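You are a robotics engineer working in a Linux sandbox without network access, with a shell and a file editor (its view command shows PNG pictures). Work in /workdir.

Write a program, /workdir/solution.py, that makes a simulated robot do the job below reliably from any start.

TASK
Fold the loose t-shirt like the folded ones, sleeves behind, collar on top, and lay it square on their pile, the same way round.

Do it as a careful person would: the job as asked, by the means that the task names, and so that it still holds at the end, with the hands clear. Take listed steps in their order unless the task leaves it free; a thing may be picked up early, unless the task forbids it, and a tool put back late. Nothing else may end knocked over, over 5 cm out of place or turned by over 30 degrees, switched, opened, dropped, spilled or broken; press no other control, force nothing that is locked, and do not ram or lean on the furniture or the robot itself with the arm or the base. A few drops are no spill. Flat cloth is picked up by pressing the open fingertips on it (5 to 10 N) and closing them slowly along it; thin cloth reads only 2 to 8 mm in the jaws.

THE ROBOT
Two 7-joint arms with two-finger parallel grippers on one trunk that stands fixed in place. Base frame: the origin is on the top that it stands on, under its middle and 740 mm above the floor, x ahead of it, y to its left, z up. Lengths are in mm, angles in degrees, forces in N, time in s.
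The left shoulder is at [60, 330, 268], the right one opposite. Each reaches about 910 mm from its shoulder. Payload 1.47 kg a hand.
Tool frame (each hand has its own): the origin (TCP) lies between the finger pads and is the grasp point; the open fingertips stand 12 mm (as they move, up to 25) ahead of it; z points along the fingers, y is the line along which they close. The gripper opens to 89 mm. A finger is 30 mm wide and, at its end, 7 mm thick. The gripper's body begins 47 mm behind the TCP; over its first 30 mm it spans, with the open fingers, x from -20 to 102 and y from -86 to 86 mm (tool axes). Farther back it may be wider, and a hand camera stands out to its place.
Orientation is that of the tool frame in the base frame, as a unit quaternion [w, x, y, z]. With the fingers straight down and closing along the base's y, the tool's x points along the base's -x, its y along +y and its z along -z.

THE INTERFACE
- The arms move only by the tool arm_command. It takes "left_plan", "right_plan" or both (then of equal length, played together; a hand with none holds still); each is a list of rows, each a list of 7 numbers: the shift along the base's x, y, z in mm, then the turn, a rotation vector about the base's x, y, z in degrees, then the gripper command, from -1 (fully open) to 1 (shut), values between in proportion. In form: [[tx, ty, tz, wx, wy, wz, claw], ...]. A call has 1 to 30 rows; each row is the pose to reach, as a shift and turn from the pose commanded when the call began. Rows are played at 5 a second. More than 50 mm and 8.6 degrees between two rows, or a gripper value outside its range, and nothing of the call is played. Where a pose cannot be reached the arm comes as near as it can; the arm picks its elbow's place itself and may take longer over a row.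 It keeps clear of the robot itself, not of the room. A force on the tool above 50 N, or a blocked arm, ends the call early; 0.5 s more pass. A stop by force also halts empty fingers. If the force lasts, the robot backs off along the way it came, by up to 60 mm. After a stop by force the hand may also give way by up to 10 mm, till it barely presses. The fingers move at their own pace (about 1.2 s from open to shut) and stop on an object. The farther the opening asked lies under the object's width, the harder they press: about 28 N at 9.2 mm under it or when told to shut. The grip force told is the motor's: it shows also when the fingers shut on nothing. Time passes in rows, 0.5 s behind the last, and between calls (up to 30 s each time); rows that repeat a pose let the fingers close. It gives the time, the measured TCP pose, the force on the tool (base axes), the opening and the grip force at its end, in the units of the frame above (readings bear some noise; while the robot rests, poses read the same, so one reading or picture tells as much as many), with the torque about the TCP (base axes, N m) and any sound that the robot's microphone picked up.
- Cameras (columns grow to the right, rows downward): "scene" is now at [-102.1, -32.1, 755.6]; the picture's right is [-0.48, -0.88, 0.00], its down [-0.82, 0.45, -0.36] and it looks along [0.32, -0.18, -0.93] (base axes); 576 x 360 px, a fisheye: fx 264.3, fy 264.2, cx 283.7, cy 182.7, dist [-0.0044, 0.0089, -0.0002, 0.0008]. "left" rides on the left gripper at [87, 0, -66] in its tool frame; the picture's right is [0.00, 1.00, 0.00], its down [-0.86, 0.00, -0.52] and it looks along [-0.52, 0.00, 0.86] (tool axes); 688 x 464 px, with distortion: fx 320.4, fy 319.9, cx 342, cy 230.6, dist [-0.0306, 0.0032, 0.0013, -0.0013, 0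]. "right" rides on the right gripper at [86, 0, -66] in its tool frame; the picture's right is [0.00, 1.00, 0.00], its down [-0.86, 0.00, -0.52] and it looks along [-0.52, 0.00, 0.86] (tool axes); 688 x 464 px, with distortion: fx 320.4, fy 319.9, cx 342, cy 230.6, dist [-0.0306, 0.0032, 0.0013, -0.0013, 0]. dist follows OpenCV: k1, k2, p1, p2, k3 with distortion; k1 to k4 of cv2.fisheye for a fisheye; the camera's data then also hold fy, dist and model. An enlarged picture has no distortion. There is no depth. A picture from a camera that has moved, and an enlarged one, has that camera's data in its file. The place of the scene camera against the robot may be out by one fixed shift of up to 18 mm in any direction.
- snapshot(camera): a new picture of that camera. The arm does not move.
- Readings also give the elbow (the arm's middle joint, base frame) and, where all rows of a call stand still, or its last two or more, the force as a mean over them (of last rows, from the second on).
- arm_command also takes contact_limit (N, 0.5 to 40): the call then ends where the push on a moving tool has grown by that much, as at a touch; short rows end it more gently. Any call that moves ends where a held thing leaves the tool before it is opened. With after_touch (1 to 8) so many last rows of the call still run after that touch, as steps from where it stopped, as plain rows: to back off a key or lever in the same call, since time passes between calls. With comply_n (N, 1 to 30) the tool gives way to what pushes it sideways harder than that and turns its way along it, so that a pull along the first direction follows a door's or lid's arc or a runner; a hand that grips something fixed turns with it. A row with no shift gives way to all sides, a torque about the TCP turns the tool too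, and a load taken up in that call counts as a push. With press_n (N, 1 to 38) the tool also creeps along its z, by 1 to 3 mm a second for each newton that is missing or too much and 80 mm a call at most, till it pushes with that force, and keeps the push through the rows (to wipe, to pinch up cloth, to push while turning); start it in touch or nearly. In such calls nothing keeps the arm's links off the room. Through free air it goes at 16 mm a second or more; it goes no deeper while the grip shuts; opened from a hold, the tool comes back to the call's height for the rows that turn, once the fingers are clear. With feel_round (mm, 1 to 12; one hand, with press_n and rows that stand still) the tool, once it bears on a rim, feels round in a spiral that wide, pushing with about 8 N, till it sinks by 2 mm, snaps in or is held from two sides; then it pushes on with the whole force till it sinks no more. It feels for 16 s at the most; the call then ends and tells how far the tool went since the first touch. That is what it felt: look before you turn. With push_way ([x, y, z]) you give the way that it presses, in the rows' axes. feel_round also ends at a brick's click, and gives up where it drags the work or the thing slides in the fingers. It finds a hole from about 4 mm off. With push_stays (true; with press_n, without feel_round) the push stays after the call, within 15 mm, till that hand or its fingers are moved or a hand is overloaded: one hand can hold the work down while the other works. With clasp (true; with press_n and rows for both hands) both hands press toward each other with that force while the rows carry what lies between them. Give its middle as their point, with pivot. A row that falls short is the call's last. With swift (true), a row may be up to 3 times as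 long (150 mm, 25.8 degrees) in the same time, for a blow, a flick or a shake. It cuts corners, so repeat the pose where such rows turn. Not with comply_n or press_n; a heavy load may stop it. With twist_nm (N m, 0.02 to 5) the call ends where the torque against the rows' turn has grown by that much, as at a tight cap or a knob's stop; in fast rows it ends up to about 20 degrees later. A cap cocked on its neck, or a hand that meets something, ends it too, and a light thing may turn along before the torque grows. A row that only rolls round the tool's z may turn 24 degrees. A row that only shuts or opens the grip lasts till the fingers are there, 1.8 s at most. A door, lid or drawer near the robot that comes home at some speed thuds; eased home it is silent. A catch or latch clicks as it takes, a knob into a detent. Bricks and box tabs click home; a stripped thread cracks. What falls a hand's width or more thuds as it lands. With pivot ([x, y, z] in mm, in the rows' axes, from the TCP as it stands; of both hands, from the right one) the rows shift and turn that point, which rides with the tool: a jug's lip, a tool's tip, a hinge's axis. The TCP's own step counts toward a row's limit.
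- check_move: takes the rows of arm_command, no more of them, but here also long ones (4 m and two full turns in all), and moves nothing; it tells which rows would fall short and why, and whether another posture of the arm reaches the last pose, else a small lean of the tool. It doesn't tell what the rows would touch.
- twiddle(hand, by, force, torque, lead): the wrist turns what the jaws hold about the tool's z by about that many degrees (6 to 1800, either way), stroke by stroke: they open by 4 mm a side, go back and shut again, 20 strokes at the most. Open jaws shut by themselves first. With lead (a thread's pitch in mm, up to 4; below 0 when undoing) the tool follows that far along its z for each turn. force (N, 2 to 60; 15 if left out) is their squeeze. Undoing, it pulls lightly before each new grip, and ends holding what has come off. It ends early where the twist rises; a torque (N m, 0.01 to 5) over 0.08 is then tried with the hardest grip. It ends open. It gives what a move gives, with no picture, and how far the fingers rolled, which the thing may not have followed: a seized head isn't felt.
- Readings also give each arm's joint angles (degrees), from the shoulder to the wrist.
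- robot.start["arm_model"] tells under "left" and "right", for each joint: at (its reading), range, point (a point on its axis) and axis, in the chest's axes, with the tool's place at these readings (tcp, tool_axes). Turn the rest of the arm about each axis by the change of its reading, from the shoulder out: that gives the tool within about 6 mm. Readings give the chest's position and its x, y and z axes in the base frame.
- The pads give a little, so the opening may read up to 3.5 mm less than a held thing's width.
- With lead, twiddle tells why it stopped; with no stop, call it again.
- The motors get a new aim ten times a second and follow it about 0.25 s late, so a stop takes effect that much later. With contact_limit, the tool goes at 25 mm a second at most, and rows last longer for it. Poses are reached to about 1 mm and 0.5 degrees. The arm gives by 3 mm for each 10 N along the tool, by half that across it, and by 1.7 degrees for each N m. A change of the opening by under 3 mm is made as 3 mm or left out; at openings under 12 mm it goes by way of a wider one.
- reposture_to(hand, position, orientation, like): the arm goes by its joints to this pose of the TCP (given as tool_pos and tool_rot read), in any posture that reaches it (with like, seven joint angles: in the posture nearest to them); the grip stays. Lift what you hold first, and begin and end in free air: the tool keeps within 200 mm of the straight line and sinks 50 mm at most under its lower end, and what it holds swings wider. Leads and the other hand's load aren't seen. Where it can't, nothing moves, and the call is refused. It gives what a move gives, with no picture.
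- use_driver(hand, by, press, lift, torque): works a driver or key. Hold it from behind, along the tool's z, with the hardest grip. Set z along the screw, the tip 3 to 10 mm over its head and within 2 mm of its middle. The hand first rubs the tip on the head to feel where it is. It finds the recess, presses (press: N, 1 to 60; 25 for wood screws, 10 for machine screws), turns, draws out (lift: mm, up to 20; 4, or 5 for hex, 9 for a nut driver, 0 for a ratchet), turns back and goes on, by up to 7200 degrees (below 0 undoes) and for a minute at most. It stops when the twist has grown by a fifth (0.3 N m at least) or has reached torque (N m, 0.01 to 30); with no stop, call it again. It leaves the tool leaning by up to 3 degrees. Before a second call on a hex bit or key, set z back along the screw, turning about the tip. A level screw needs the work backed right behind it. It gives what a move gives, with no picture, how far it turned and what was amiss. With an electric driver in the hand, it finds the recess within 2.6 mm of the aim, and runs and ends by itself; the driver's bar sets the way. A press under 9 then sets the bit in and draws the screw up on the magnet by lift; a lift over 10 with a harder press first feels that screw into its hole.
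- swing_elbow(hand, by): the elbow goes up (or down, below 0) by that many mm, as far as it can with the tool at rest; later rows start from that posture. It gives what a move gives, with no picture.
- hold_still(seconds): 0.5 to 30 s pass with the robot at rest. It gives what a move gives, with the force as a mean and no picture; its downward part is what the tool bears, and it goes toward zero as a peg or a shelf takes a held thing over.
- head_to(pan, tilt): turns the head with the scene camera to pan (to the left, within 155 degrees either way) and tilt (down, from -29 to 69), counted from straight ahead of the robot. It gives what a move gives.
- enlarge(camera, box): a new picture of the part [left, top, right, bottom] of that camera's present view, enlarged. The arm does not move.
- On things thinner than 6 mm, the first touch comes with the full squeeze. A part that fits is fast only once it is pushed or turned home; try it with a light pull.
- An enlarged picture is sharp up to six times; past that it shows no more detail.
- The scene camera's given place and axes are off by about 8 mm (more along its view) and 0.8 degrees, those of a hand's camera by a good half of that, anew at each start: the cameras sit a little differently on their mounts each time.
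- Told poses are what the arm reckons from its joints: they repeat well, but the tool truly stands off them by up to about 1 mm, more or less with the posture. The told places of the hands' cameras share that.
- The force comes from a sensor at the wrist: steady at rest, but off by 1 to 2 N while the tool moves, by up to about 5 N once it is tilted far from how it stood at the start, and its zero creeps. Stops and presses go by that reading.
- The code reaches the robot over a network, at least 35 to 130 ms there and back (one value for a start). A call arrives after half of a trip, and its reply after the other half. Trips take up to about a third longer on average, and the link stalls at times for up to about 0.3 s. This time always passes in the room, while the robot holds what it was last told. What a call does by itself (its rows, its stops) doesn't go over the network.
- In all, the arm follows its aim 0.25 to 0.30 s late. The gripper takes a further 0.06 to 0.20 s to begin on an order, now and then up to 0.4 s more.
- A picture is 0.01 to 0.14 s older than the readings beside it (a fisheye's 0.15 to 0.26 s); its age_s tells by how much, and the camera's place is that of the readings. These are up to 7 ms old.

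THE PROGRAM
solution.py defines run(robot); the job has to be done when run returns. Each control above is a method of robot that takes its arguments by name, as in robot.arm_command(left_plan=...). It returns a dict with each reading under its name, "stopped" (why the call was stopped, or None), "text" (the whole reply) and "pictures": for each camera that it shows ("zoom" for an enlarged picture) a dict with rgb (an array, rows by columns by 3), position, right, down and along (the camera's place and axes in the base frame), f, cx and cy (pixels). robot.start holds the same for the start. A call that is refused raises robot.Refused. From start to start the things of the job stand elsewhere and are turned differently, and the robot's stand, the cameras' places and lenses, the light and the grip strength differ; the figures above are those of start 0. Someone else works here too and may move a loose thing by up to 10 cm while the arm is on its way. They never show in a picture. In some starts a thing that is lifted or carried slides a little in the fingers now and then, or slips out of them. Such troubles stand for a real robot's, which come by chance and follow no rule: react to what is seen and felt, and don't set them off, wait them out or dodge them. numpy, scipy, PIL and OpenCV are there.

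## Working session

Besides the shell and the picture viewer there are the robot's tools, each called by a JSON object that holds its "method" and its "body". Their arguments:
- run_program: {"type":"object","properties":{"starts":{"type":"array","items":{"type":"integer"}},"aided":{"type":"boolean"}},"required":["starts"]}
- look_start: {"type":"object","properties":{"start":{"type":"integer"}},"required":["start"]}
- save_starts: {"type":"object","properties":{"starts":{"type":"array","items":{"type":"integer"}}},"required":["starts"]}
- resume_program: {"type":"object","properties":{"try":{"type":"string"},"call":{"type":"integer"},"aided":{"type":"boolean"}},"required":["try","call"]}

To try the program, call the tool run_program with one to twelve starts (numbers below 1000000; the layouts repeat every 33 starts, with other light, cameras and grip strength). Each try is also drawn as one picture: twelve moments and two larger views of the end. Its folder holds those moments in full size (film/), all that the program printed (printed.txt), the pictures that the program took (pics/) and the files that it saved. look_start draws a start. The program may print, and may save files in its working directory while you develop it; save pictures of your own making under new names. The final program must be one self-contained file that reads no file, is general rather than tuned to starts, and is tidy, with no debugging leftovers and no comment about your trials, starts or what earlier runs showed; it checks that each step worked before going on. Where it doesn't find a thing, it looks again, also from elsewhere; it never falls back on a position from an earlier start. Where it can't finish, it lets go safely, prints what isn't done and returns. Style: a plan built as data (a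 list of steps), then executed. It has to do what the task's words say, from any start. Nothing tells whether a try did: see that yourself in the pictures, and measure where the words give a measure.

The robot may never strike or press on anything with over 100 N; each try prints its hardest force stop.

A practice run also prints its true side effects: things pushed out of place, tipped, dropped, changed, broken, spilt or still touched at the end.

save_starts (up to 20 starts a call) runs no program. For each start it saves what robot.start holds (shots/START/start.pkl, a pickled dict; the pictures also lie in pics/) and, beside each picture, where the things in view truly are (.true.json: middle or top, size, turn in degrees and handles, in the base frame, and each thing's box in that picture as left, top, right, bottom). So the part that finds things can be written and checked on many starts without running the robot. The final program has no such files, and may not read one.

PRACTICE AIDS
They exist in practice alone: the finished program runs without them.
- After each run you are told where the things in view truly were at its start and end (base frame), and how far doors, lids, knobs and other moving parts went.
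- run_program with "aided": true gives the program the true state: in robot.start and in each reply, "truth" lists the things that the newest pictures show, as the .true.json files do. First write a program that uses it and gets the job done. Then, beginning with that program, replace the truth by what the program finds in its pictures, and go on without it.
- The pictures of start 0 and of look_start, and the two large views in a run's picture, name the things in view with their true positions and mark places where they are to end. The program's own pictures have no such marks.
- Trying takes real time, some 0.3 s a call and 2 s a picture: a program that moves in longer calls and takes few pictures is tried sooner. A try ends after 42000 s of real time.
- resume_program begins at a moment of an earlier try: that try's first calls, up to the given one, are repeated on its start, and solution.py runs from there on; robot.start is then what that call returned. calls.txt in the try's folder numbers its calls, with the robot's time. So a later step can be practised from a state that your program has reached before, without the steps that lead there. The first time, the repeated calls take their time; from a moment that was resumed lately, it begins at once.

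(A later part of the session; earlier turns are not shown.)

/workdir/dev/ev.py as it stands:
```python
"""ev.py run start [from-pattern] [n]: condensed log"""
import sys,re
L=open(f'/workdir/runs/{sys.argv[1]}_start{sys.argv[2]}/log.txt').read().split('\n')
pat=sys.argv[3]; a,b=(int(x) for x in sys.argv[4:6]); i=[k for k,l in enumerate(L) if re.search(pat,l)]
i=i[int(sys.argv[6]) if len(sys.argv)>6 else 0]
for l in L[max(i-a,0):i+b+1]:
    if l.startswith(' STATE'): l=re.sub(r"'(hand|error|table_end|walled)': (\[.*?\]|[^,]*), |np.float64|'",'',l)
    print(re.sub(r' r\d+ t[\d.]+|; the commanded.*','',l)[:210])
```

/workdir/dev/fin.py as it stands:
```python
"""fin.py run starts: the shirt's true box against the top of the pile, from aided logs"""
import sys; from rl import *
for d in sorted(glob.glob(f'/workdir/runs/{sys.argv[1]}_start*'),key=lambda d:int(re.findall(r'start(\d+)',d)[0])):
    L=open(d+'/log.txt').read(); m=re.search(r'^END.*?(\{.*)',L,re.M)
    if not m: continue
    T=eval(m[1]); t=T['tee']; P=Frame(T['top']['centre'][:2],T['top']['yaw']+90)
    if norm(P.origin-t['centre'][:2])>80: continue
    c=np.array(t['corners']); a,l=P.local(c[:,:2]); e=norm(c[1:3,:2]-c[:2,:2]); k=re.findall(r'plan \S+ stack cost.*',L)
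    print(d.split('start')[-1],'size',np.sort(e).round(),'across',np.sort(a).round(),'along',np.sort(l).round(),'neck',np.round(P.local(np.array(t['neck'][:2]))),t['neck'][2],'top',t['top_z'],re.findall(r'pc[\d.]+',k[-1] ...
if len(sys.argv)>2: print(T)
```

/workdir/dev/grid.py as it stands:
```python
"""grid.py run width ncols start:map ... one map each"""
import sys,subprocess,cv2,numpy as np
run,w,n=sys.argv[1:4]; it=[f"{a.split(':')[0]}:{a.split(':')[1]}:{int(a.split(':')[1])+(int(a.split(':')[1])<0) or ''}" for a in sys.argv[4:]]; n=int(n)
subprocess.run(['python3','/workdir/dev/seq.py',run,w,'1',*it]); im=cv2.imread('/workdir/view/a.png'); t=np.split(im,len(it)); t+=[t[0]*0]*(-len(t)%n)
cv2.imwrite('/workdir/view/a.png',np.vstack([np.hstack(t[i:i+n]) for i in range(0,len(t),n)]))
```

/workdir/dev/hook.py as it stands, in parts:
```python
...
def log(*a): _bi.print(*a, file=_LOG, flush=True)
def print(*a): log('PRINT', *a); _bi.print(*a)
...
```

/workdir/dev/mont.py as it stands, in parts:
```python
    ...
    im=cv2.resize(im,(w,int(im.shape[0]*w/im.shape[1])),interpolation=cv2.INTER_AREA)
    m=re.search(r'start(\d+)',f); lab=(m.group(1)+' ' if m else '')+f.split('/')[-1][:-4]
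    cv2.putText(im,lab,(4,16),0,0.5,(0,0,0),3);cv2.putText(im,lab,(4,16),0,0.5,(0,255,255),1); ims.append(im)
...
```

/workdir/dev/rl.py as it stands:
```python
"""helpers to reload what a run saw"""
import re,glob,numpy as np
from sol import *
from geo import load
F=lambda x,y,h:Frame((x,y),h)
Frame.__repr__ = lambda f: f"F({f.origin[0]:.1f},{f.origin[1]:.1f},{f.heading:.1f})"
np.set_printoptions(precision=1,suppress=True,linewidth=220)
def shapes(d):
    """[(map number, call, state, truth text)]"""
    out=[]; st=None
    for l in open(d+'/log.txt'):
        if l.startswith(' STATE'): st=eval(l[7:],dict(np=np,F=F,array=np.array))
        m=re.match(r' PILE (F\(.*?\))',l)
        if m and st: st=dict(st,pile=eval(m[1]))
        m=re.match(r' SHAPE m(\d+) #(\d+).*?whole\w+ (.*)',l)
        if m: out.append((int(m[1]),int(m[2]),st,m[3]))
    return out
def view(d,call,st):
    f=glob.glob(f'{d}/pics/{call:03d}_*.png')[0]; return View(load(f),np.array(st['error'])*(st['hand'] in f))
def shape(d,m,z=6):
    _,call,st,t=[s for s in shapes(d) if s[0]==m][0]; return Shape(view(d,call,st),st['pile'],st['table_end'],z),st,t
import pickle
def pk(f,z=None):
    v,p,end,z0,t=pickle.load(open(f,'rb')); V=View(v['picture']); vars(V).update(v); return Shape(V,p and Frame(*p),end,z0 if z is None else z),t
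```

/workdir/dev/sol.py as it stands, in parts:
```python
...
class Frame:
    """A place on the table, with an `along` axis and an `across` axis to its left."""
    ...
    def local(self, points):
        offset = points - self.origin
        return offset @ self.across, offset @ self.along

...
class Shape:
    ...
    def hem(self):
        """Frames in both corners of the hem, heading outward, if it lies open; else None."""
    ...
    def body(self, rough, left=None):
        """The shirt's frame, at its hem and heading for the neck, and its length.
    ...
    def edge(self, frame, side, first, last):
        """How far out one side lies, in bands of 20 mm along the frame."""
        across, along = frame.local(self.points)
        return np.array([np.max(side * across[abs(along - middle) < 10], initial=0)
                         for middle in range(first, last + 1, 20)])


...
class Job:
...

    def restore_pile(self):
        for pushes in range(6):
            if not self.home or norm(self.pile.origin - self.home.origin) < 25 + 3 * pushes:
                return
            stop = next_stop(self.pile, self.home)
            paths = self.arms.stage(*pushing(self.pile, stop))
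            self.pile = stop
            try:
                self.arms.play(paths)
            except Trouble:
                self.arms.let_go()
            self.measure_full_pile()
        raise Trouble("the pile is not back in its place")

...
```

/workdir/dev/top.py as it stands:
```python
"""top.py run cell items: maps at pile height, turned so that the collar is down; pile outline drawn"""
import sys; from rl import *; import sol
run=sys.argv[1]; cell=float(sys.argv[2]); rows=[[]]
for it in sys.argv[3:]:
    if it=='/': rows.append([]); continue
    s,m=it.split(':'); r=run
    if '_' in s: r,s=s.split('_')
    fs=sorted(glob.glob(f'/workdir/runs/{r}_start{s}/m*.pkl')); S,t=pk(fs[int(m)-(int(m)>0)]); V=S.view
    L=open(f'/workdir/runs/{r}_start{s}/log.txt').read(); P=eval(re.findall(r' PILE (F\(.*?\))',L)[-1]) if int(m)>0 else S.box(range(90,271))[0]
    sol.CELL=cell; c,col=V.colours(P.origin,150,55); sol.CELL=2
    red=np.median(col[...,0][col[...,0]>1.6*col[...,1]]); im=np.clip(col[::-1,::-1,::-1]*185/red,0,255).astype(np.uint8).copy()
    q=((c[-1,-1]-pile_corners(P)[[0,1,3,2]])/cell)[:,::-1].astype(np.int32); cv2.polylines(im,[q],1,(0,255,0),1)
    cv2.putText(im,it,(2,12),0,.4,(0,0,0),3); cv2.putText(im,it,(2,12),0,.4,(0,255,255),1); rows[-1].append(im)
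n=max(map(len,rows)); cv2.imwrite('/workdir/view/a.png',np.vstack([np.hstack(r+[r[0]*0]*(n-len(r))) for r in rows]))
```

```bash
cd /workdir/dev; python3 fin.py 021; python3 half.py 021; for d in ../runs/021_*; do echo $(basename $d) $(grep TUNE $d/log.txt) $(grep -o 'END t[0-9.]* real[0-9]*' $d/log.txt) $(ls $d | grep -E '^m.*png' | sed 's/_[0-9]*_/:/;s/.png//;s/spread/s/;s/fold_//;s/restore_pile/r/' | tr '\n' ' '); done
```

```text
99 size [200. 234.] across [-97. -89.  86. 102.] along [-114. -111.  106.  123.] neck [  7. 120.] 32.0 top 76.0 ['pc1.6', 'pc3.3']
102 size [193. 228.] across [-90. -86.  94. 103.] along [-114. -113.  100.  115.] neck [ 15. 113.] 43.0 top 76.0 ['pc1.6', 'pc3.3']
104 size [189. 234.] across [-89. -81.  90. 100.] along [-119. -116.  108.  116.] neck [  4. 116.] 39.0 top 75.0 ['pc1.2', 'pc1.2']
105 size [187. 233.] across [-86. -85.  90. 102.] along [-117. -112.  111.  121.] neck [ 11. 121.] 28.0 top 75.0 ['pc0.8', 'pc2.5']
106 size [172. 224.] across [-85. -79.  87.  92.] along [-123. -111.   93.  113.] neck [ 14. 101.] 43.0 top 79.0 ['pc2.5', 'pc0.8']
107 size [192. 226.] across [-100.  -83.   91.   92.] along [-122. -119.   92.  107.] neck [  8. 105.] 43.0 top 74.0 ['pc1.2', 'pc1.2']
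112 size [185. 204.] across [-96. -90.  86.  89.] along [-112. -109.   92.  105.] neck [ -3. 107.] 43.0 top 81.0 ['pc1.6', 'pc2.9']
117 size [197. 203.] across [-92. -77.  94. 104.] along [-119. -113.   82.   90.] neck [17. 96.] 43.0 top 76.0 ['pc0.4', 'pc2.2']
120 size [188. 213.] across [-98. -93.  90.  91.] along [-116. -116.   89.   97.] neck [ 6. 94.] 43.0 top 81.0 ['pc3.4', 'pc1.6']
122 size [194. 224.] across [-98. -83.  92.  95.] along [-118. -118.   96.  106.] neck [  8. 108.] 43.0 top 78.0 ['pc1.9', 'pc1.2']
128 size [178. 223.] across [-89. -87.  89.  95.] along [-112. -107.  111.  111.] neck [ -8. 118.] 38.0 top 78.0 ['pc1.6', 'pc3.3']
129 size [199. 212.] across [-95. -93.  92. 103.] along [-115. -111.   92.  101.] neck [  8. 106.] 43.0 top 76.0 ['pc2.7', 'pc4.5']
021_start102 end 504 x0 65..505 grip 472 (6.0, 3.6) left at 184 hem 78>220 (+142) neck 488>149 packet 133..379 box 185x230 184 tips [-89, 105] out [ 97. 110.]
021_start104 end 614 x0 87..525 grip 496 (5.5, 3.2) left at 96 hem 102>130 (+29) neck 516>53 packet 27..289 box 174x241 186 tips [-101, 62] out [102.  93.]
021_start105 end 504 x0 72..510 grip 470 (7.6, 6.8) left at 184 hem 88>236 (+147) neck 494>134 packet 120..380 box 179x246 182 tips [-47, 83] out [92. 94.]
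021_start106 end 594 x0 107..529 grip 498 (6.4, 6.0) left at 110 hem 116>142 (+26) neck 518>80 packet 63..309 box 190x231 180 tips [-109, 97] out [109. 109.]
021_start107 end 612 x0 90..522 grip 485 (7.1, 4.3) left at 96 hem 105>138 (+32) neck 510>72 packet 46..292 box 180x226 186 tips [-14, 83] out [95. 96.]
021_start112 end 454 x0 45..483 grip 450 (6.5, 4.3) left at 180 hem 67>210 (+143) neck 465>141 packet 126..368 box 175x226 184 tips [-90, 80] out [92. 95.]
021_start117 end 504 x0 63..501 grip 470 (4.4, 6.4) left at 184 hem 79>215 (+136) neck 484>175 packet 164..384 box 174x211 182 tips [-79, 93] out [96. 92.]
021_start120 end 612 x0 87..513 grip 482 (7.3, 2.0) left at 92 hem 108>122 (+14) neck 504>85 packet 52..290 box 188x214 187 tips [-38, 100] out [ 99. 108.]
021_start122 end 620 x0 98..532 grip 492 (6.7, 4.8) left at 128 hem 116>166 (+50) neck 518>97 packet 70..322 box 178x231 186 tips [-38, 83] out [92. 97.]
021_start128 end 454 x0 39..479 grip 441 (6.8, 6.8) left at 178 hem 54>216 (+162) neck 462>135 packet 121..371 box 185x237 185 tips [-108, 101] out [109. 109.]
021_start129 end 504 x0 67..491 grip 460 (5.9, 4.1) left at 193 hem 80>227 (+146) neck 476>172 packet 141..385 box 178x224 185 tips [-89, 90] out [98. 98.]
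021_start99 end 454 x0 34..474 grip 434 (6.1, 6.1) left at 179 hem 52>232 (+180) neck 455>132 packet 114..378 box 182x249 181 tips [-103, 93] out [107. 102.]
021_start102 TUNE 3 {} END t311.9 real2949 m01:s m02:s m03:s m04:s m05:side m06:side m07:half m08:inspect m09:r m10:r m11:r
021_start104 TUNE 5 {} END t299.9 real2819 m01:s m02:s m03:s m04:s m05:side m06:side m07:half m08:turn_round m09:turn_round m10:inspect m11:r m12:r
021_start105 TUNE 6 {'grip': 40, 'hgap': 66} END t302.1 real2809 m01:s m02:s m03:s m04:s m05:side m06:side m07:half m08:inspect m09:r m10:r m11:r
021_start106 TUNE 7 {} END t379.6 real3183 m01:s m02:s m03:s m04:s m05:side m06:side m07:half m08:half m09:turn_round m10:stack m11:inspect m12:r m13:r
021_start107 TUNE 8 {'grip': 40, 'hgap': 66} END t377.1 real3242 m01:s m02:s m03:s m04:s m05:s m06:s m07:side m08:side m09:half m10:turn_round m11:inspect m12:r m13:r
021_start112 TUNE 13 {'arc': 95} END t323.4 real3183 m01:s m02:s m03:s m04:s m05:side m06:side m07:half m08:stack m09:inspect m10:r m11:r m12:r
021_start117 TUNE 18 {'arc': 95} END t289.5 real2726 m01:s m02:s m03:s m04:s m05:side m06:side m07:half m08:inspect m09:r m10:r
021_start120 TUNE 21 {'arc': 95} END t384.4 real3273 m01:s m02:s m03:s m04:s m05:s m06:s m07:side m08:side m09:half m10:turn_round m11:inspect m12:r m13:r
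021_start122 TUNE 23 {'grip': 40, 'hgap': 66, 'arc': 95} END t305.4 real2921 m01:s m02:s m03:s m04:s m05:side m06:side m07:half m08:turn_round m09:turn_round m10:inspect m11:r m12:r
021_start128 TUNE 29 {'grip': 40, 'hgap': 66, 'arc': 95} END t293.6 real2950 m01:s m02:s m03:s m04:s m05:side m06:side m07:half m08:inspect m09:r m10:r
021_start129 TUNE 30 {} END t372.2 real3313 m01:s m02:s m03:s m04:s m05:s m06:s m07:side m08:side m09:half m10:stack m11:inspect m12:r
021_start99 TUNE 0 {'grip': 40, 'hgap': 66} END t283.5 real3130 m01:s m02:s m03:s m04:s m05:side m06:side m07:half m08:inspect m09:r
```

```bash
cd /workdir/dev && python3 top.py 021 0.85 99:8 102:8 104:10 105:8 / 106:11 107:11 112:9 117:8 / 120:11 122:10 128:8 129:11 && cp ../view/a.png ../view/b.png;  python3 top.py 021 0.85 99:-1 102:-1 104:-1 105:-1 / 106:-1 107:-1 112:-1 117:-1 / 120:-1 122:-1 128:-1 129:-1
```

```text
(no output)
```

View /workdir/view/b.png

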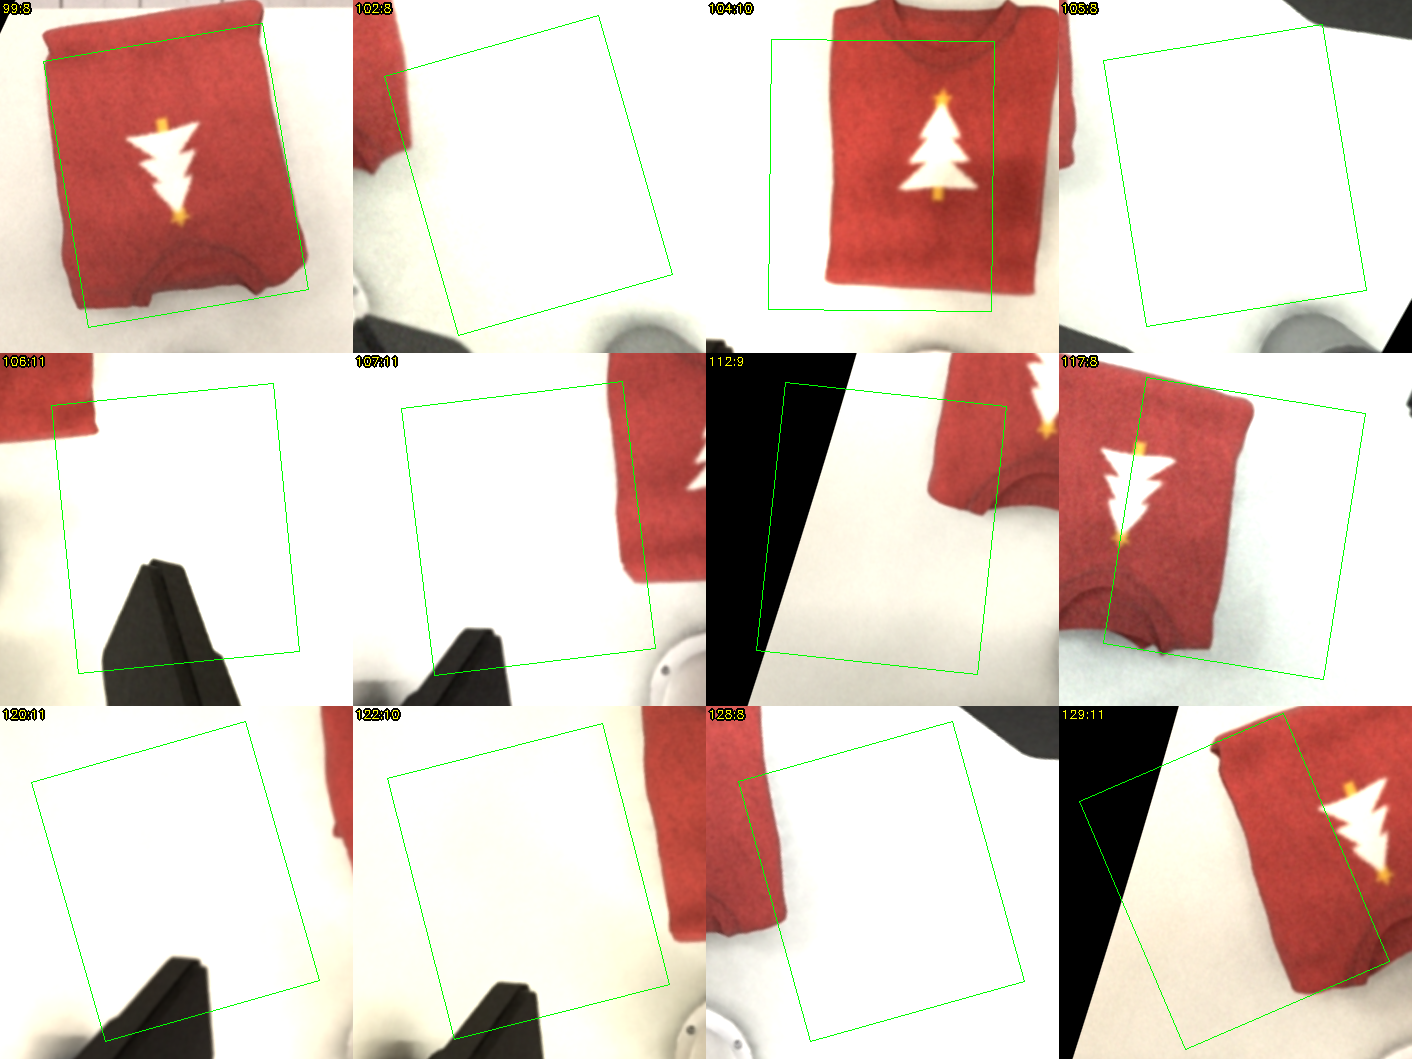

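View /workdir/view/a.png

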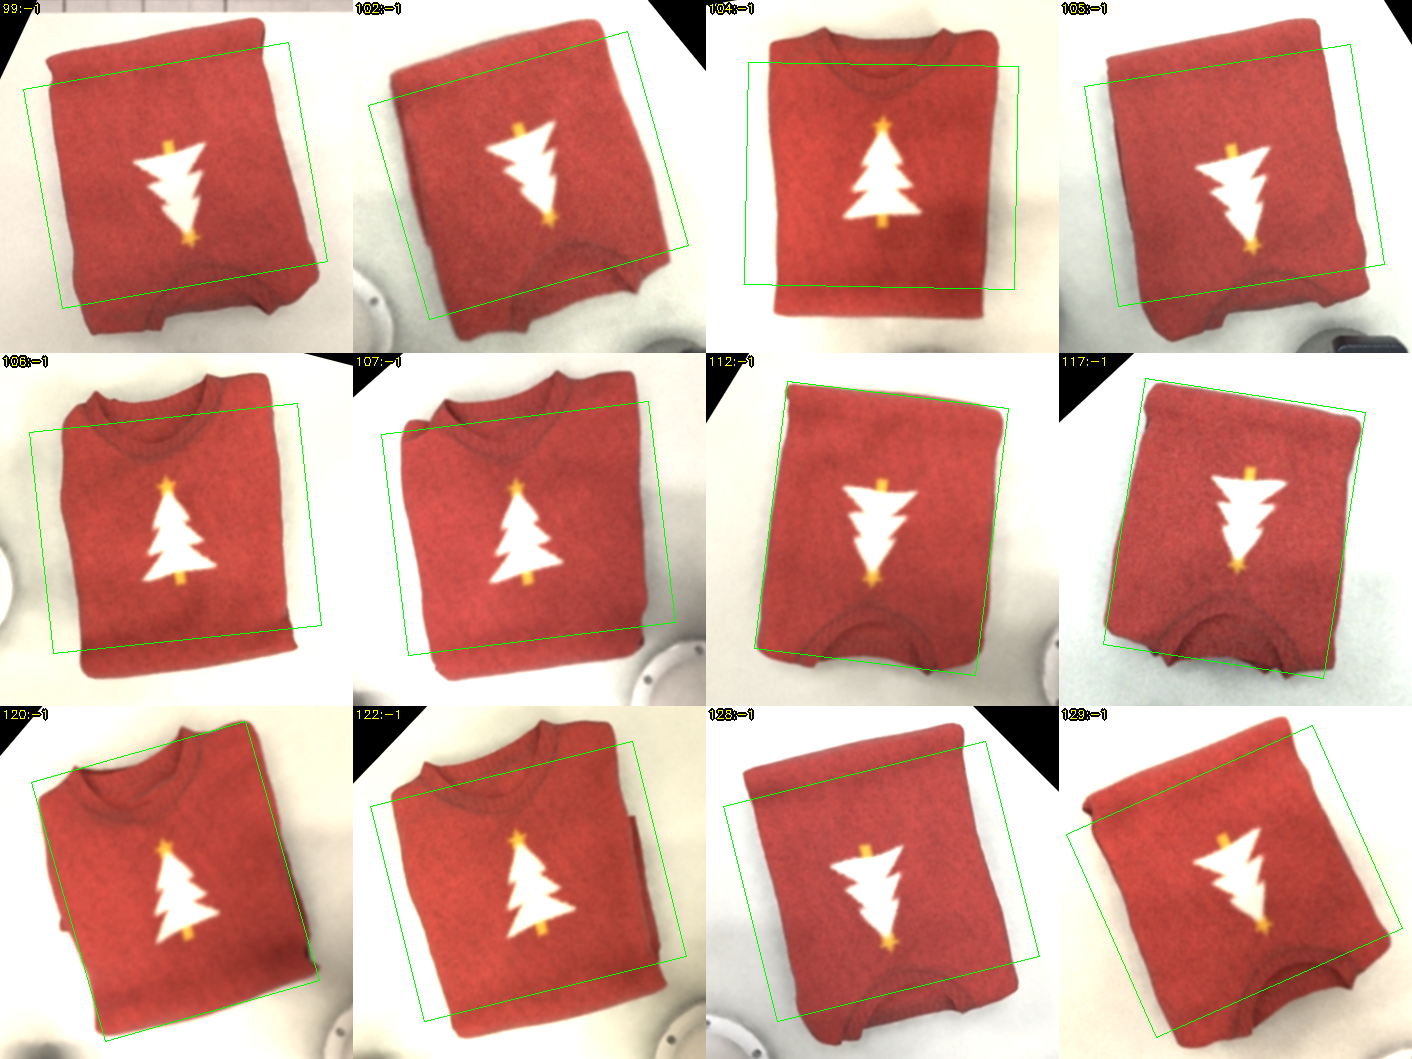

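```bash
cd /workdir/dev && cat > shear.py <<'E'
import sys; from rl import *
for d in sorted(glob.glob(f'/workdir/runs/{sys.argv[1]}_start*'),key=lambda d:int(re.findall(r'start(\d+)',d)[0])):
    L=open(d+'/log.txt').read(); out=[]
    for m in re.findall(r'^(?: FULL|END t\S+ real\d+) (\{.*)',L,re.M):
        T=eval(m); P=Frame(T['top']['centre'][:2],T['top']['yaw']+90); c=np.array(T['tee']['corners'])[:,:2].mean(0)
        out.append(f"{P} low{np.round(P.local(np.array(T['low']['centre'][:2])))}{T['low']['yaw']-T['top']['yaw']:.0f} tee{np.round(P.local(c))}".replace('.0','').replace('. ',' ').replace('.]',']'))
    print(d.split('start')[-1],' | '.join(out[:-1]))
E
python3 shear.py 021; python3 ev.py 021 120 'STEP put the pile' 0 30 | grep -v FULL | cut -c1-150
```

```text
99 F(314,353,-172) low[8 1]-3 tee[2 1] | F(295,346,-170) low[ 9 -0]-3 tee[1 1]
102 F(313,350,-173) low[8 2]-3 tee[ 3 -5] | F(344,185,-167) low[-10  -2]2 tee[ 5 -4] | F(229,154,-166) low[ -8 -17]1 tee[ 5 -3] | F(200,143,-165) low[ -9 -17]2 tee[ 5 -3]
104 F(315,-341,-4) low[-0 -2]-2 tee[ 5 -3] | F(313,-293,0) low[-1 -2]-1 tee[ 6 -2] | F(292,-292,-1) low[-3  2]0 tee[ 5 -3]
105 F(315,336,-180) low[ 2 -1]-3 tee[ 3 -1] | F(324,127,-172) low[-8 -3]2 tee[ 5 -0] | F(217,107,-171) low[ -6 -13]2 tee[5 1] | F(193,103,-171) low[ -7 -13]2 tee[5 1]
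106 F(315,-392,-1) low[ 1 -2]-3 tee[ 3 -7] | F(320,-533,2) low[8 1]-1 tee[ 3 -8] | F(123,-550,4) low[10  6]-1 tee[ 4 -7]
107 F(315,-341,2) low[ 4 -2]-3 tee[ -1 -10] | F(299,-167,9) low[-5 -1]1 tee[  0 -10] | F(239,-172,7) low[-5  6]1 tee[  0 -11]
112 F(316,393,171) low[-2 -1]-2 tee[-1 -7] | F(329,520,174) low[-0 -1]-2 tee[-1 -7] | F(210,538,175) low[  5 -18]-1 tee[-3 -6] | F(191,542,174) low[  5 -17]0 tee[-3 -6]
117 F(314,357,166) low[ 0 -2]-2 tee[  5 -15] | F(296,261,170) low[-11  -2]-1 tee[  7 -16] | F(292,261,171) low[-10  -1]-1 tee[  7 -15]
120 F(314,-358,12) low[9 1]-3 tee[ -6 -12] | F(260,-119,17) low[-20  -5]2 tee[ -3 -11] | F(241,-125,17) low[-19   3]2 tee[ -2 -12]
122 F(314,-352,7) low[8 1]-3 tee[-1 -8] | F(279,-141,16) low[-12  -3]2 tee[ 1 -8] | F(242,-151,15) low[-11   5]2 tee[ 1 -8]
128 F(313,350,-173) low[7 1]-3 tee[ 0 -1] | F(341,194,-168) low[-5 -1]1 tee[3 0] | F(243,166,-166) low[ -5 -13]1 tee[2 0]
129 F(314,393,-161) low[ 6 -1]-2 tee[ 2 -8] | F(271,498,-157) low[ 4 -2]-2 tee[ 2 -8]
STEP put the pile back #152 t357.5 real3210
 plan _run_code restore_pile cost 0.5 r:pc0.0,swnan,k[340, -482, 172, 283, -6, 27]
  #153 repo r[342,-493,194] F[0.1,-0.4,-0.2] g88.8 q[-40,-7,-1,130,16,80,30] 
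  #154 arm_ r[285,-244,90] F[0.7,-0.1,-0.2] g88.8 q[-18,-29,20,168,45,56,44] 
  #155 arm_ r[285,-244,194] F[0.1,0.0,0.3] g88.8 q[-20,-44,14,160,36,79,55] 
 plan look_at_pile look cost 0.4 r:pc0.0,swnan,k[219, -148, 326, 49, 13, 14]
  #156 repo r[214,-154,350] F[0.4,-0.3,0.6] g88.8 q[23,-68,11,148,17,82,-20] 
 SHAPE m12 #157 mid[ 246.6 -126.1] area45264 upTrue wholeTrue ([[292, -79, 57], [306, -153, 52], [293, -137, 47], [216, -26, 57]], [348.0, -86.0, 43.0
 PILE F(245.9,-125.8,17.0) err [ -2.4 -15.5] 0.0
 plan _run_code restore_pile cost 0.5 r:pc0.0,swnan,k[387, -83, 172, 17, -27, -8]
  #158 repo r[397,-79,194] F[-0.3,-0.5,0.1] g88.8 q[32,14,1,103,7,89,14] 
  #159 arm_ r[384,-83,193] F[-0.5,-0.2,0.4] g88.8 q[31,12,2,107,7,88,14] 
 plan look_at_pile look cost 0.4 r:pc0.0,swnan,k[197, -170, 326, 49, 12, 14]
  #160 repo r[192,-176,349] F[0.6,0.0,0.3] g88.8 q[42,-73,3,150,5,84,-6] 
 SHAPE m13 #161 mid[ 227.6 -131. ] area45312 upTrue wholeTrue ([[273, -84, 57], [287, -159, 52], [274, -142, 47], [197, -31, 57]], [329.0, -92.0, 43.0
 PILE F(227.1,-130.6,16.0) err [ -1.3 -14.9] -1.0
 STATE {pile: F(227.1,-130.6,16.0), home: F(217.2,-116.8,27.7), site: F(107.0,0.0,0.0), body: F(91.3,10.1,3.6), print_to_fold: (97.93581038789027), no
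STEP take the hands away #161 t382.5 real3272
 plan withdraw park cost 0.3 
  #162 repo r[340,-420,324] F[0.0,-0.3,0.7] g88.8 q[20,-42,-26,132,-17,86,1] 
 STATE {pile: F(227.1,-130.6,16.0), home: F(217.2,-116.8,27.7), site: F(107.0,0.0,0.0), body: F(91.3,10.1,3.6), print_to_fold: (97.93581038789027), no
PRINT The shirt is folded and lies on the pile.
END t384.4 real3273 {'tee': {'name': 'embroidered red t-shirt', 'centre': [218.0, -129.0, 55.0], 'corners': [[157.0, -248.0, 57.0], [362.0, -190.0, 58
```

View /workdir/runs/021_start120/film.png

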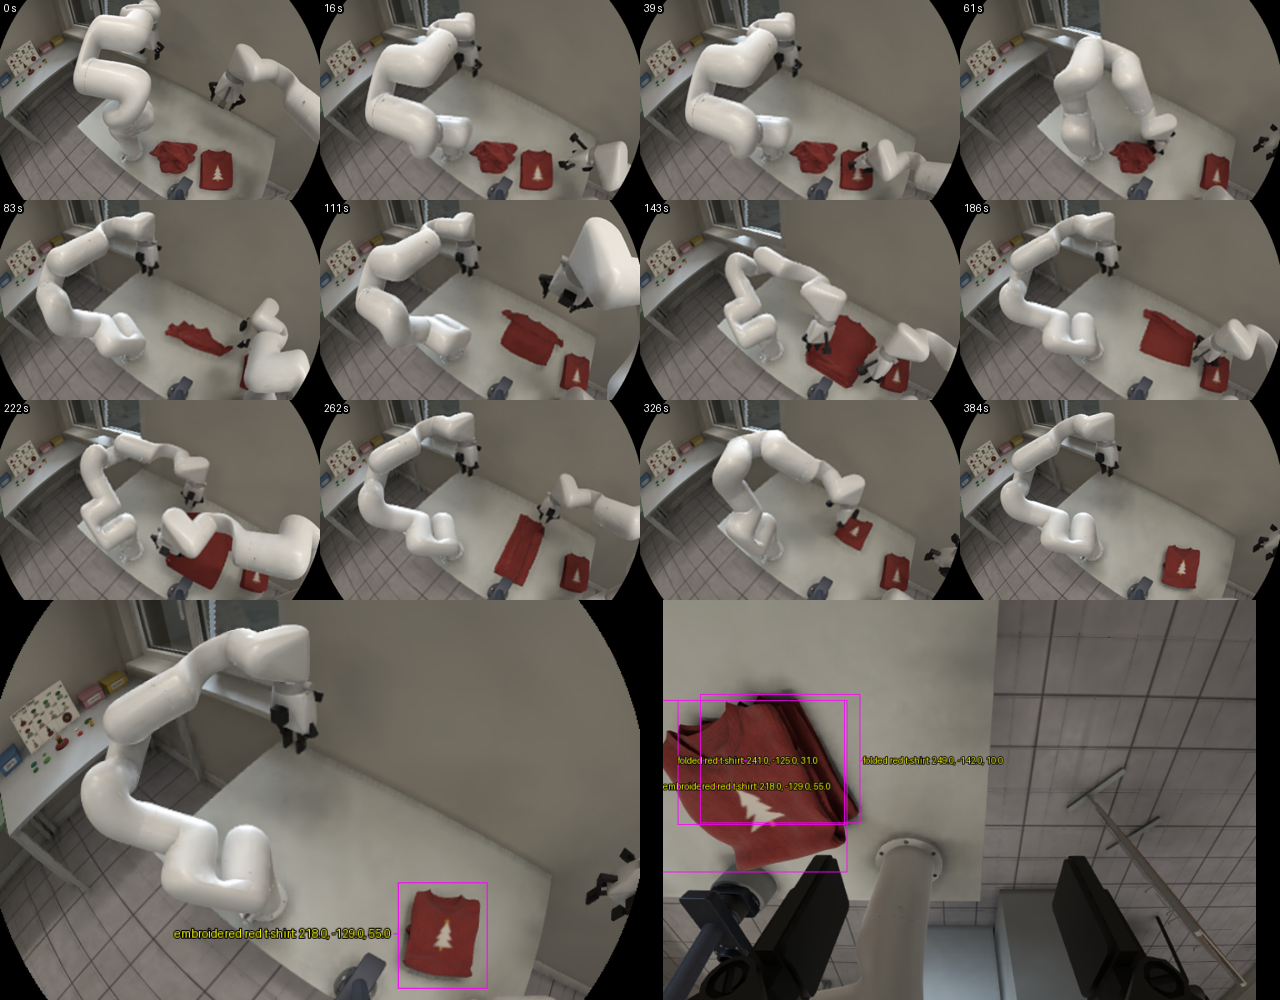

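```bash
cd /workdir/dev && python3 ev.py 021 106 'PRINT Setback' 9 14 | cut -c1-200; for s in 107 120 129; do python3 - <<E
from rl import *
for m in (4,6):
    S,t=pk('/workdir/runs/021_start$s/m%02d.pkl'%m); B,l=S.body(Frame((90,0),0)); print($s,m,B,round(l),bool(S.hem()),[S.edge(B,s,40,340).min().round() for s in (1,-1)])
E
done; python3 grid.py 021 350 4 107:4 107:6 120:4 120:6 129:4 129:6 106:7 106:8; grep -c DQ ../runs/021*/log.txt | tr '\n' ' '; grep -h -E 'STOP|REFUSED' ../runs/021*/log.txt | grep -v -i 'touch\|contact' | cut -c1-200
```

```text
  #94 repo r[479,-78,155] F[0.1,-0.3,-0.1] g88.4 q[25,7,5,121,4,50,115] 
  #95 repo l[474,80,156] F[-0.2,0.3,0.3] g32.0 q[-74,-46,90,119,54,70,85] 
  #96 arm_ l[474,80,156] F[-0.4,0.3,-0.1] g50.0 q[-74,-46,90,119,54,70,85] r[479,-79,156] F[0.0,-0.2,0.0] g49.6 q[25,7,5,121,4,50,115] 
  #97 arm_ l[474,81,28] F[-0.2,0.0,1.6] g50.0 q[-84,-53,109,122,68,58,77] r[479,-78,27] F[-0.1,-0.2,1.4] g49.6 q[29,22,1,126,6,30,112] 
  #98 arm_ l[474,81,27] F[-1.3,0.2,5.3] g50.4 q[-85,-53,109,122,68,58,77] r[480,-78,26] F[-0.4,-0.7,4.4] g50.0 q[29,22,1,126,6,30,112] 
  #99 arm_ r[480,-78,26] F[-1.0,-1.0,5.7] g50.4 q[29,22,1,126,6,30,112] 
  #100 arm_ l[475,81,28] F[-1.6,0.0,8.8] g7.2 q[-84,-53,109,122,69,58,77] r[481,-78,28] F[-0.9,-0.2,8.5] g4.4 q[29,22,1,126,7,30,112] 
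  #101 arm_ l[91,70,47] F[-0.3,0.1,0.3] g13.6 q[-93,20,175,174,-2,22,175] r[87,-96,48] F[0.2,0.1,0.0] g12.8 q[62,-30,32,178,34,28,150] 
  #102 arm_ l[478,83,38] F[0.2,-0.1,0.6] g6.4 q[-115,-25,144,126,31,35,99] r[485,-79,38] F[0.0,-0.4,2.4] g4.0 q[27,21,3,125,5,32,114] 
PRINT Setback while trying to fold the shoulders to the hem: a hand fell short of its aim.
  #103 arm_ l[478,83,37] F[0.2,0.2,0.6] g6.4 q[-115,-25,144,126,31,35,99] r[484,-79,38] F[0.0,-0.5,2.6] g4.0 q[27,21,3,125,5,32,114] 
  #104 arm_ l[479,83,197] F[-0.1,0.3,-0.3] g45.2 q[-105,-5,133,119,8,56,116] r[483,-80,198] F[0.2,-0.1,0.2] g44.8 q[27,5,3,117,4,57,115] 
STEP fold the shoulders to the hem #104 t233.9 real2269
 plan shape look cost 0.9 r:pc0.0,swnan,k[251, 0, 446, 0, 19, 0]
  #105 repo l[340,420,324] F[0.0,0.1,-0.3] g45.2 q[-128,58,139,130,-34,98,22] 
  #106 repo r[243,0,470] F[0.7,0.3,0.0] g44.8 q[50,-22,16,102,-11,92,64] 
  #107 arm_ r[243,0,470] F[0.4,0.1,-0.1] g88.8 q[50,-22,16,101,-11,92,64] 
 SHAPE m7 #108 mid[314.3  -6.9] area74104 upFalse wholeTrue ([[112, -54, 13], [119, 5, 12], [375, 98, 6], [371, -104, 16]], [518.0, 3.0, 2.0], 0.5, 40.0)
 plan _run_code fold_half cost 10.3 l:pc3.0,swnan,k[492, 82, 131, 93, 0, -4] r:pc3.0,swnan,k[500, -74, 131, -87, 0, 4]
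  #109 repo r[500,-76,156] F[0.0,-0.5,0.0] g88.8 q[-11,14,42,117,-7,51,122] 
  #110 repo l[492,84,156] F[-0.1,0.4,0.2] g45.2 q[-16,12,47,119,-7,50,127] 
  #111 arm_ l[492,84,156] F[-0.1,0.4,-0.1] g50.4 q[-16,12,47,120,-7,50,127] r[500,-75,156] F[0.1,-0.1,0.0] g50.0 q[-11,14,42,117,-7,51,122] 
  #112 arm_ l[492,84,28] F[-0.3,0.9,2.9] g50.8 q[-6,28,35,124,-22,33,137] r[500,-75,28] F[0.6,-0.2,1.6] g50.0 q[-3,29,32,121,-20,34,129] 
  #113 arm_ l[493,84,28] F[-0.3,0.7,4.8] g50.4 q[-6,28,35,124,-22,33,137] r[501,-75,26] F[-0.4,-0.8,4.5] g50.4 q[-3,29,32,121,-20,34,129] 
107 4 F(97.5,7.7,3.3) 417 True [np.float64(151.0), np.float64(154.0)]
107 6 F(101.7,2.2,3.6) 429 True [np.float64(155.0), np.float64(159.0)]
120 4 F(104.3,6.7,3.1) 410 True [np.float64(150.0), np.float64(154.0)]
120 6 F(97.9,0.7,4.0) 427 True [np.float64(153.0), np.float64(159.0)]
129 4 F(88.7,8.6,-0.7) 420 True [np.float64(149.0), np.float64(153.0)]
129 6 F(83.9,-1.2,2.7) 423 True [np.float64(149.0), np.float64(155.0)]
../runs/021_start102/log.txt:1 ../runs/021_start104/log.txt:1 ../runs/021_start105/log.txt:2 ../runs/021_start106/log.txt:1 ../runs/021_start107/log.txt:1 ../runs/021_start112/log.txt:6 ../runs/021_start117/log.txt:5 ../runs/021_start120/log.txt:1 ../runs/021_start122/log.txt:2 ../runs/021_start128/log.txt:3 ../runs/021_start129/log.txt:6 ../runs/021_start99/log.txt:4   #52 arm_ r98 t101.3 l[379,233,380] F[0.1,-4.1,-0.7] g4.8 q[101,-55,-45,114,-37,107,-31] r[380,-232,380] F[0.0,3.8,0.0] g5.6 q[34,-28,-12,117,-6,90,-67] STOP stopped in row 10 (left hand): the force 
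  #66 arm_ r42 t135.5 l[344,139,450] F[0.3,-4.0,-0.2] g4.8 q[123,-47,-45,98,-35,115,119] r[344,-138,450] F[-0.1,3.4,0.1] g3.2 q[36,-21,-2,101,0,100,-102] STOP stopped in row 5 (left hand): the force o
  #56 arm_ r88 t94.3 l[380,233,380] F[0.3,-3.6,-0.2] g5.5 q[30,-28,-9,118,-4,89,-69] r[380,-233,380] F[-0.2,3.6,0.3] g5.5 q[-50,-43,42,116,27,98,77] STOP stopped in row 11 (left hand): the force on th
  #17 reposture_to REFUSED it found no way there; nothing moved
  #52 arm_ r84 t107.3 l[379,233,381] F[-0.4,-3.2,-0.3] g6.0 q[100,-54,-45,114,-36,106,-32] r[380,-234,380] F[0.3,3.5,-0.2] g6.0 q[30,-27,-10,118,-4,89,112] STOP stopped in row 11 (left hand): the forc
  #55 arm_ r73 t98.0 l[380,219,380] F[0.0,-3.7,-0.4] g7.8 q[47,-28,-20,117,-9,90,-61] r[380,-219,380] F[-0.1,3.4,-0.3] g5.6 q[-50,-43,43,115,28,99,78] STOP stopped in row 11 (left hand): the force on 
  #82 arm_ r92 t166.4 l[379,216,381] F[-0.1,-4.0,-0.4] g5.9 q[101,-52,-46,113,-36,105,-32] r[379,-215,380] F[0.2,3.7,0.1] g6.8 q[-53,-45,44,115,30,100,77] STOP stopped in row 13 (left hand): the force
  #53 arm_ r37 t114.8 l[315,139,450] F[0.0,-3.8,0.1] g3.6 q[122,-49,-41,102,-33,115,122] r[314,-138,450] F[0.2,3.0,-0.1] g3.1 q[-64,46,140,102,-30,113,-62] STOP stopped in row 5 (right hand): the forc
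  #65 arm_ r48 t129.1 l[343,139,450] F[-0.3,-3.8,-0.6] g4.0 q[113,-41,-44,99,-29,110,111] r[344,-138,451] F[-0.1,4.0,-0.3] g3.6 q[115,-42,-44,99,-30,111,-68] STOP stopped in row 5 (left hand): the for
  #54 arm_ r86 t99.2 l[380,218,380] F[-0.3,-3.1,-0.8] g4.3 q[39,-27,-14,117,-7,90,-63] r[380,-217,380] F[0.2,2.9,0.0] g5.3 q[-49,-42,42,115,28,98,79] STOP stopped in row 12 (left hand): the force on t
  #67 arm_ r41 t131.3 l[367,139,451] F[0.1,-3.3,-0.4] g3.3 q[119,-42,-48,96,-32,111,-69] r[367,-138,449] F[0.1,3.2,0.3] g3.3 q[114,-39,-48,96,-29,109,-72] STOP stopped in row 5 (left hand): the force 
  #80 arm_ r78 t169.3 l[380,210,380] F[-0.2,-3.5,-0.8] g5.3 q[102,-51,-46,113,-35,104,-32] r[380,-210,380] F[0.2,3.5,0.1] g5.3 q[25,-26,-3,116,-2,89,112] STOP stopped in row 13 (left hand): the force 
  #55 arm_ r77 t93.7 l[380,223,380] F[0.0,-3.3,-0.4] g7.7 q[47,-29,-20,117,-10,90,-61] r[380,-224,380] F[0.4,3.1,0.2] g4.8 q[-51,-44,43,115,28,99,77] STOP stopped in row 12 (left hand): the force on t
  #68 arm_ r48 t126.8 l[374,136,450] F[-0.3,-3.8,-0.3] g3.8 q[119,-40,-50,94,-32,110,-72] r[374,-136,450] F[-0.1,3.1,0.1] g2.9 q[-59,42,130,94,-34,112,-68] STOP stopped in row 5 (left hand): the force
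  #65 arm_ r42 t131.6 l[315,139,450] F[-0.2,-3.7,-0.5] g4.4 q[120,-48,-41,102,-32,115,121] r[314,-139,450] F[0.2,3.8,0.0] g4.4 q[59,-27,-14,105,-7,101,-90] STOP stopped in row 5 (right hand): the forc
  #40 arm_ r78 t84.9 l[380,218,380] F[0.0,-3.5,-0.3] g4.8 q[105,-56,-46,113,-38,108,-29] r[380,-217,380] F[-0.2,3.2,-0.5] g4.4 q[37,-27,-13,117,-6,90,-64] STOP stopped in row 12 (right hand): the forc
  #68 arm_ r84 t153.7 l[379,230,380] F[0.0,-4.0,-0.3] g5.2 q[91,-48,-44,115,-31,101,142] r[380,-230,380] F[0.0,3.7,-0.6] g5.9 q[98,-52,-45,114,-35,105,-34] STOP stopped in row 12 (left hand): the forc
```

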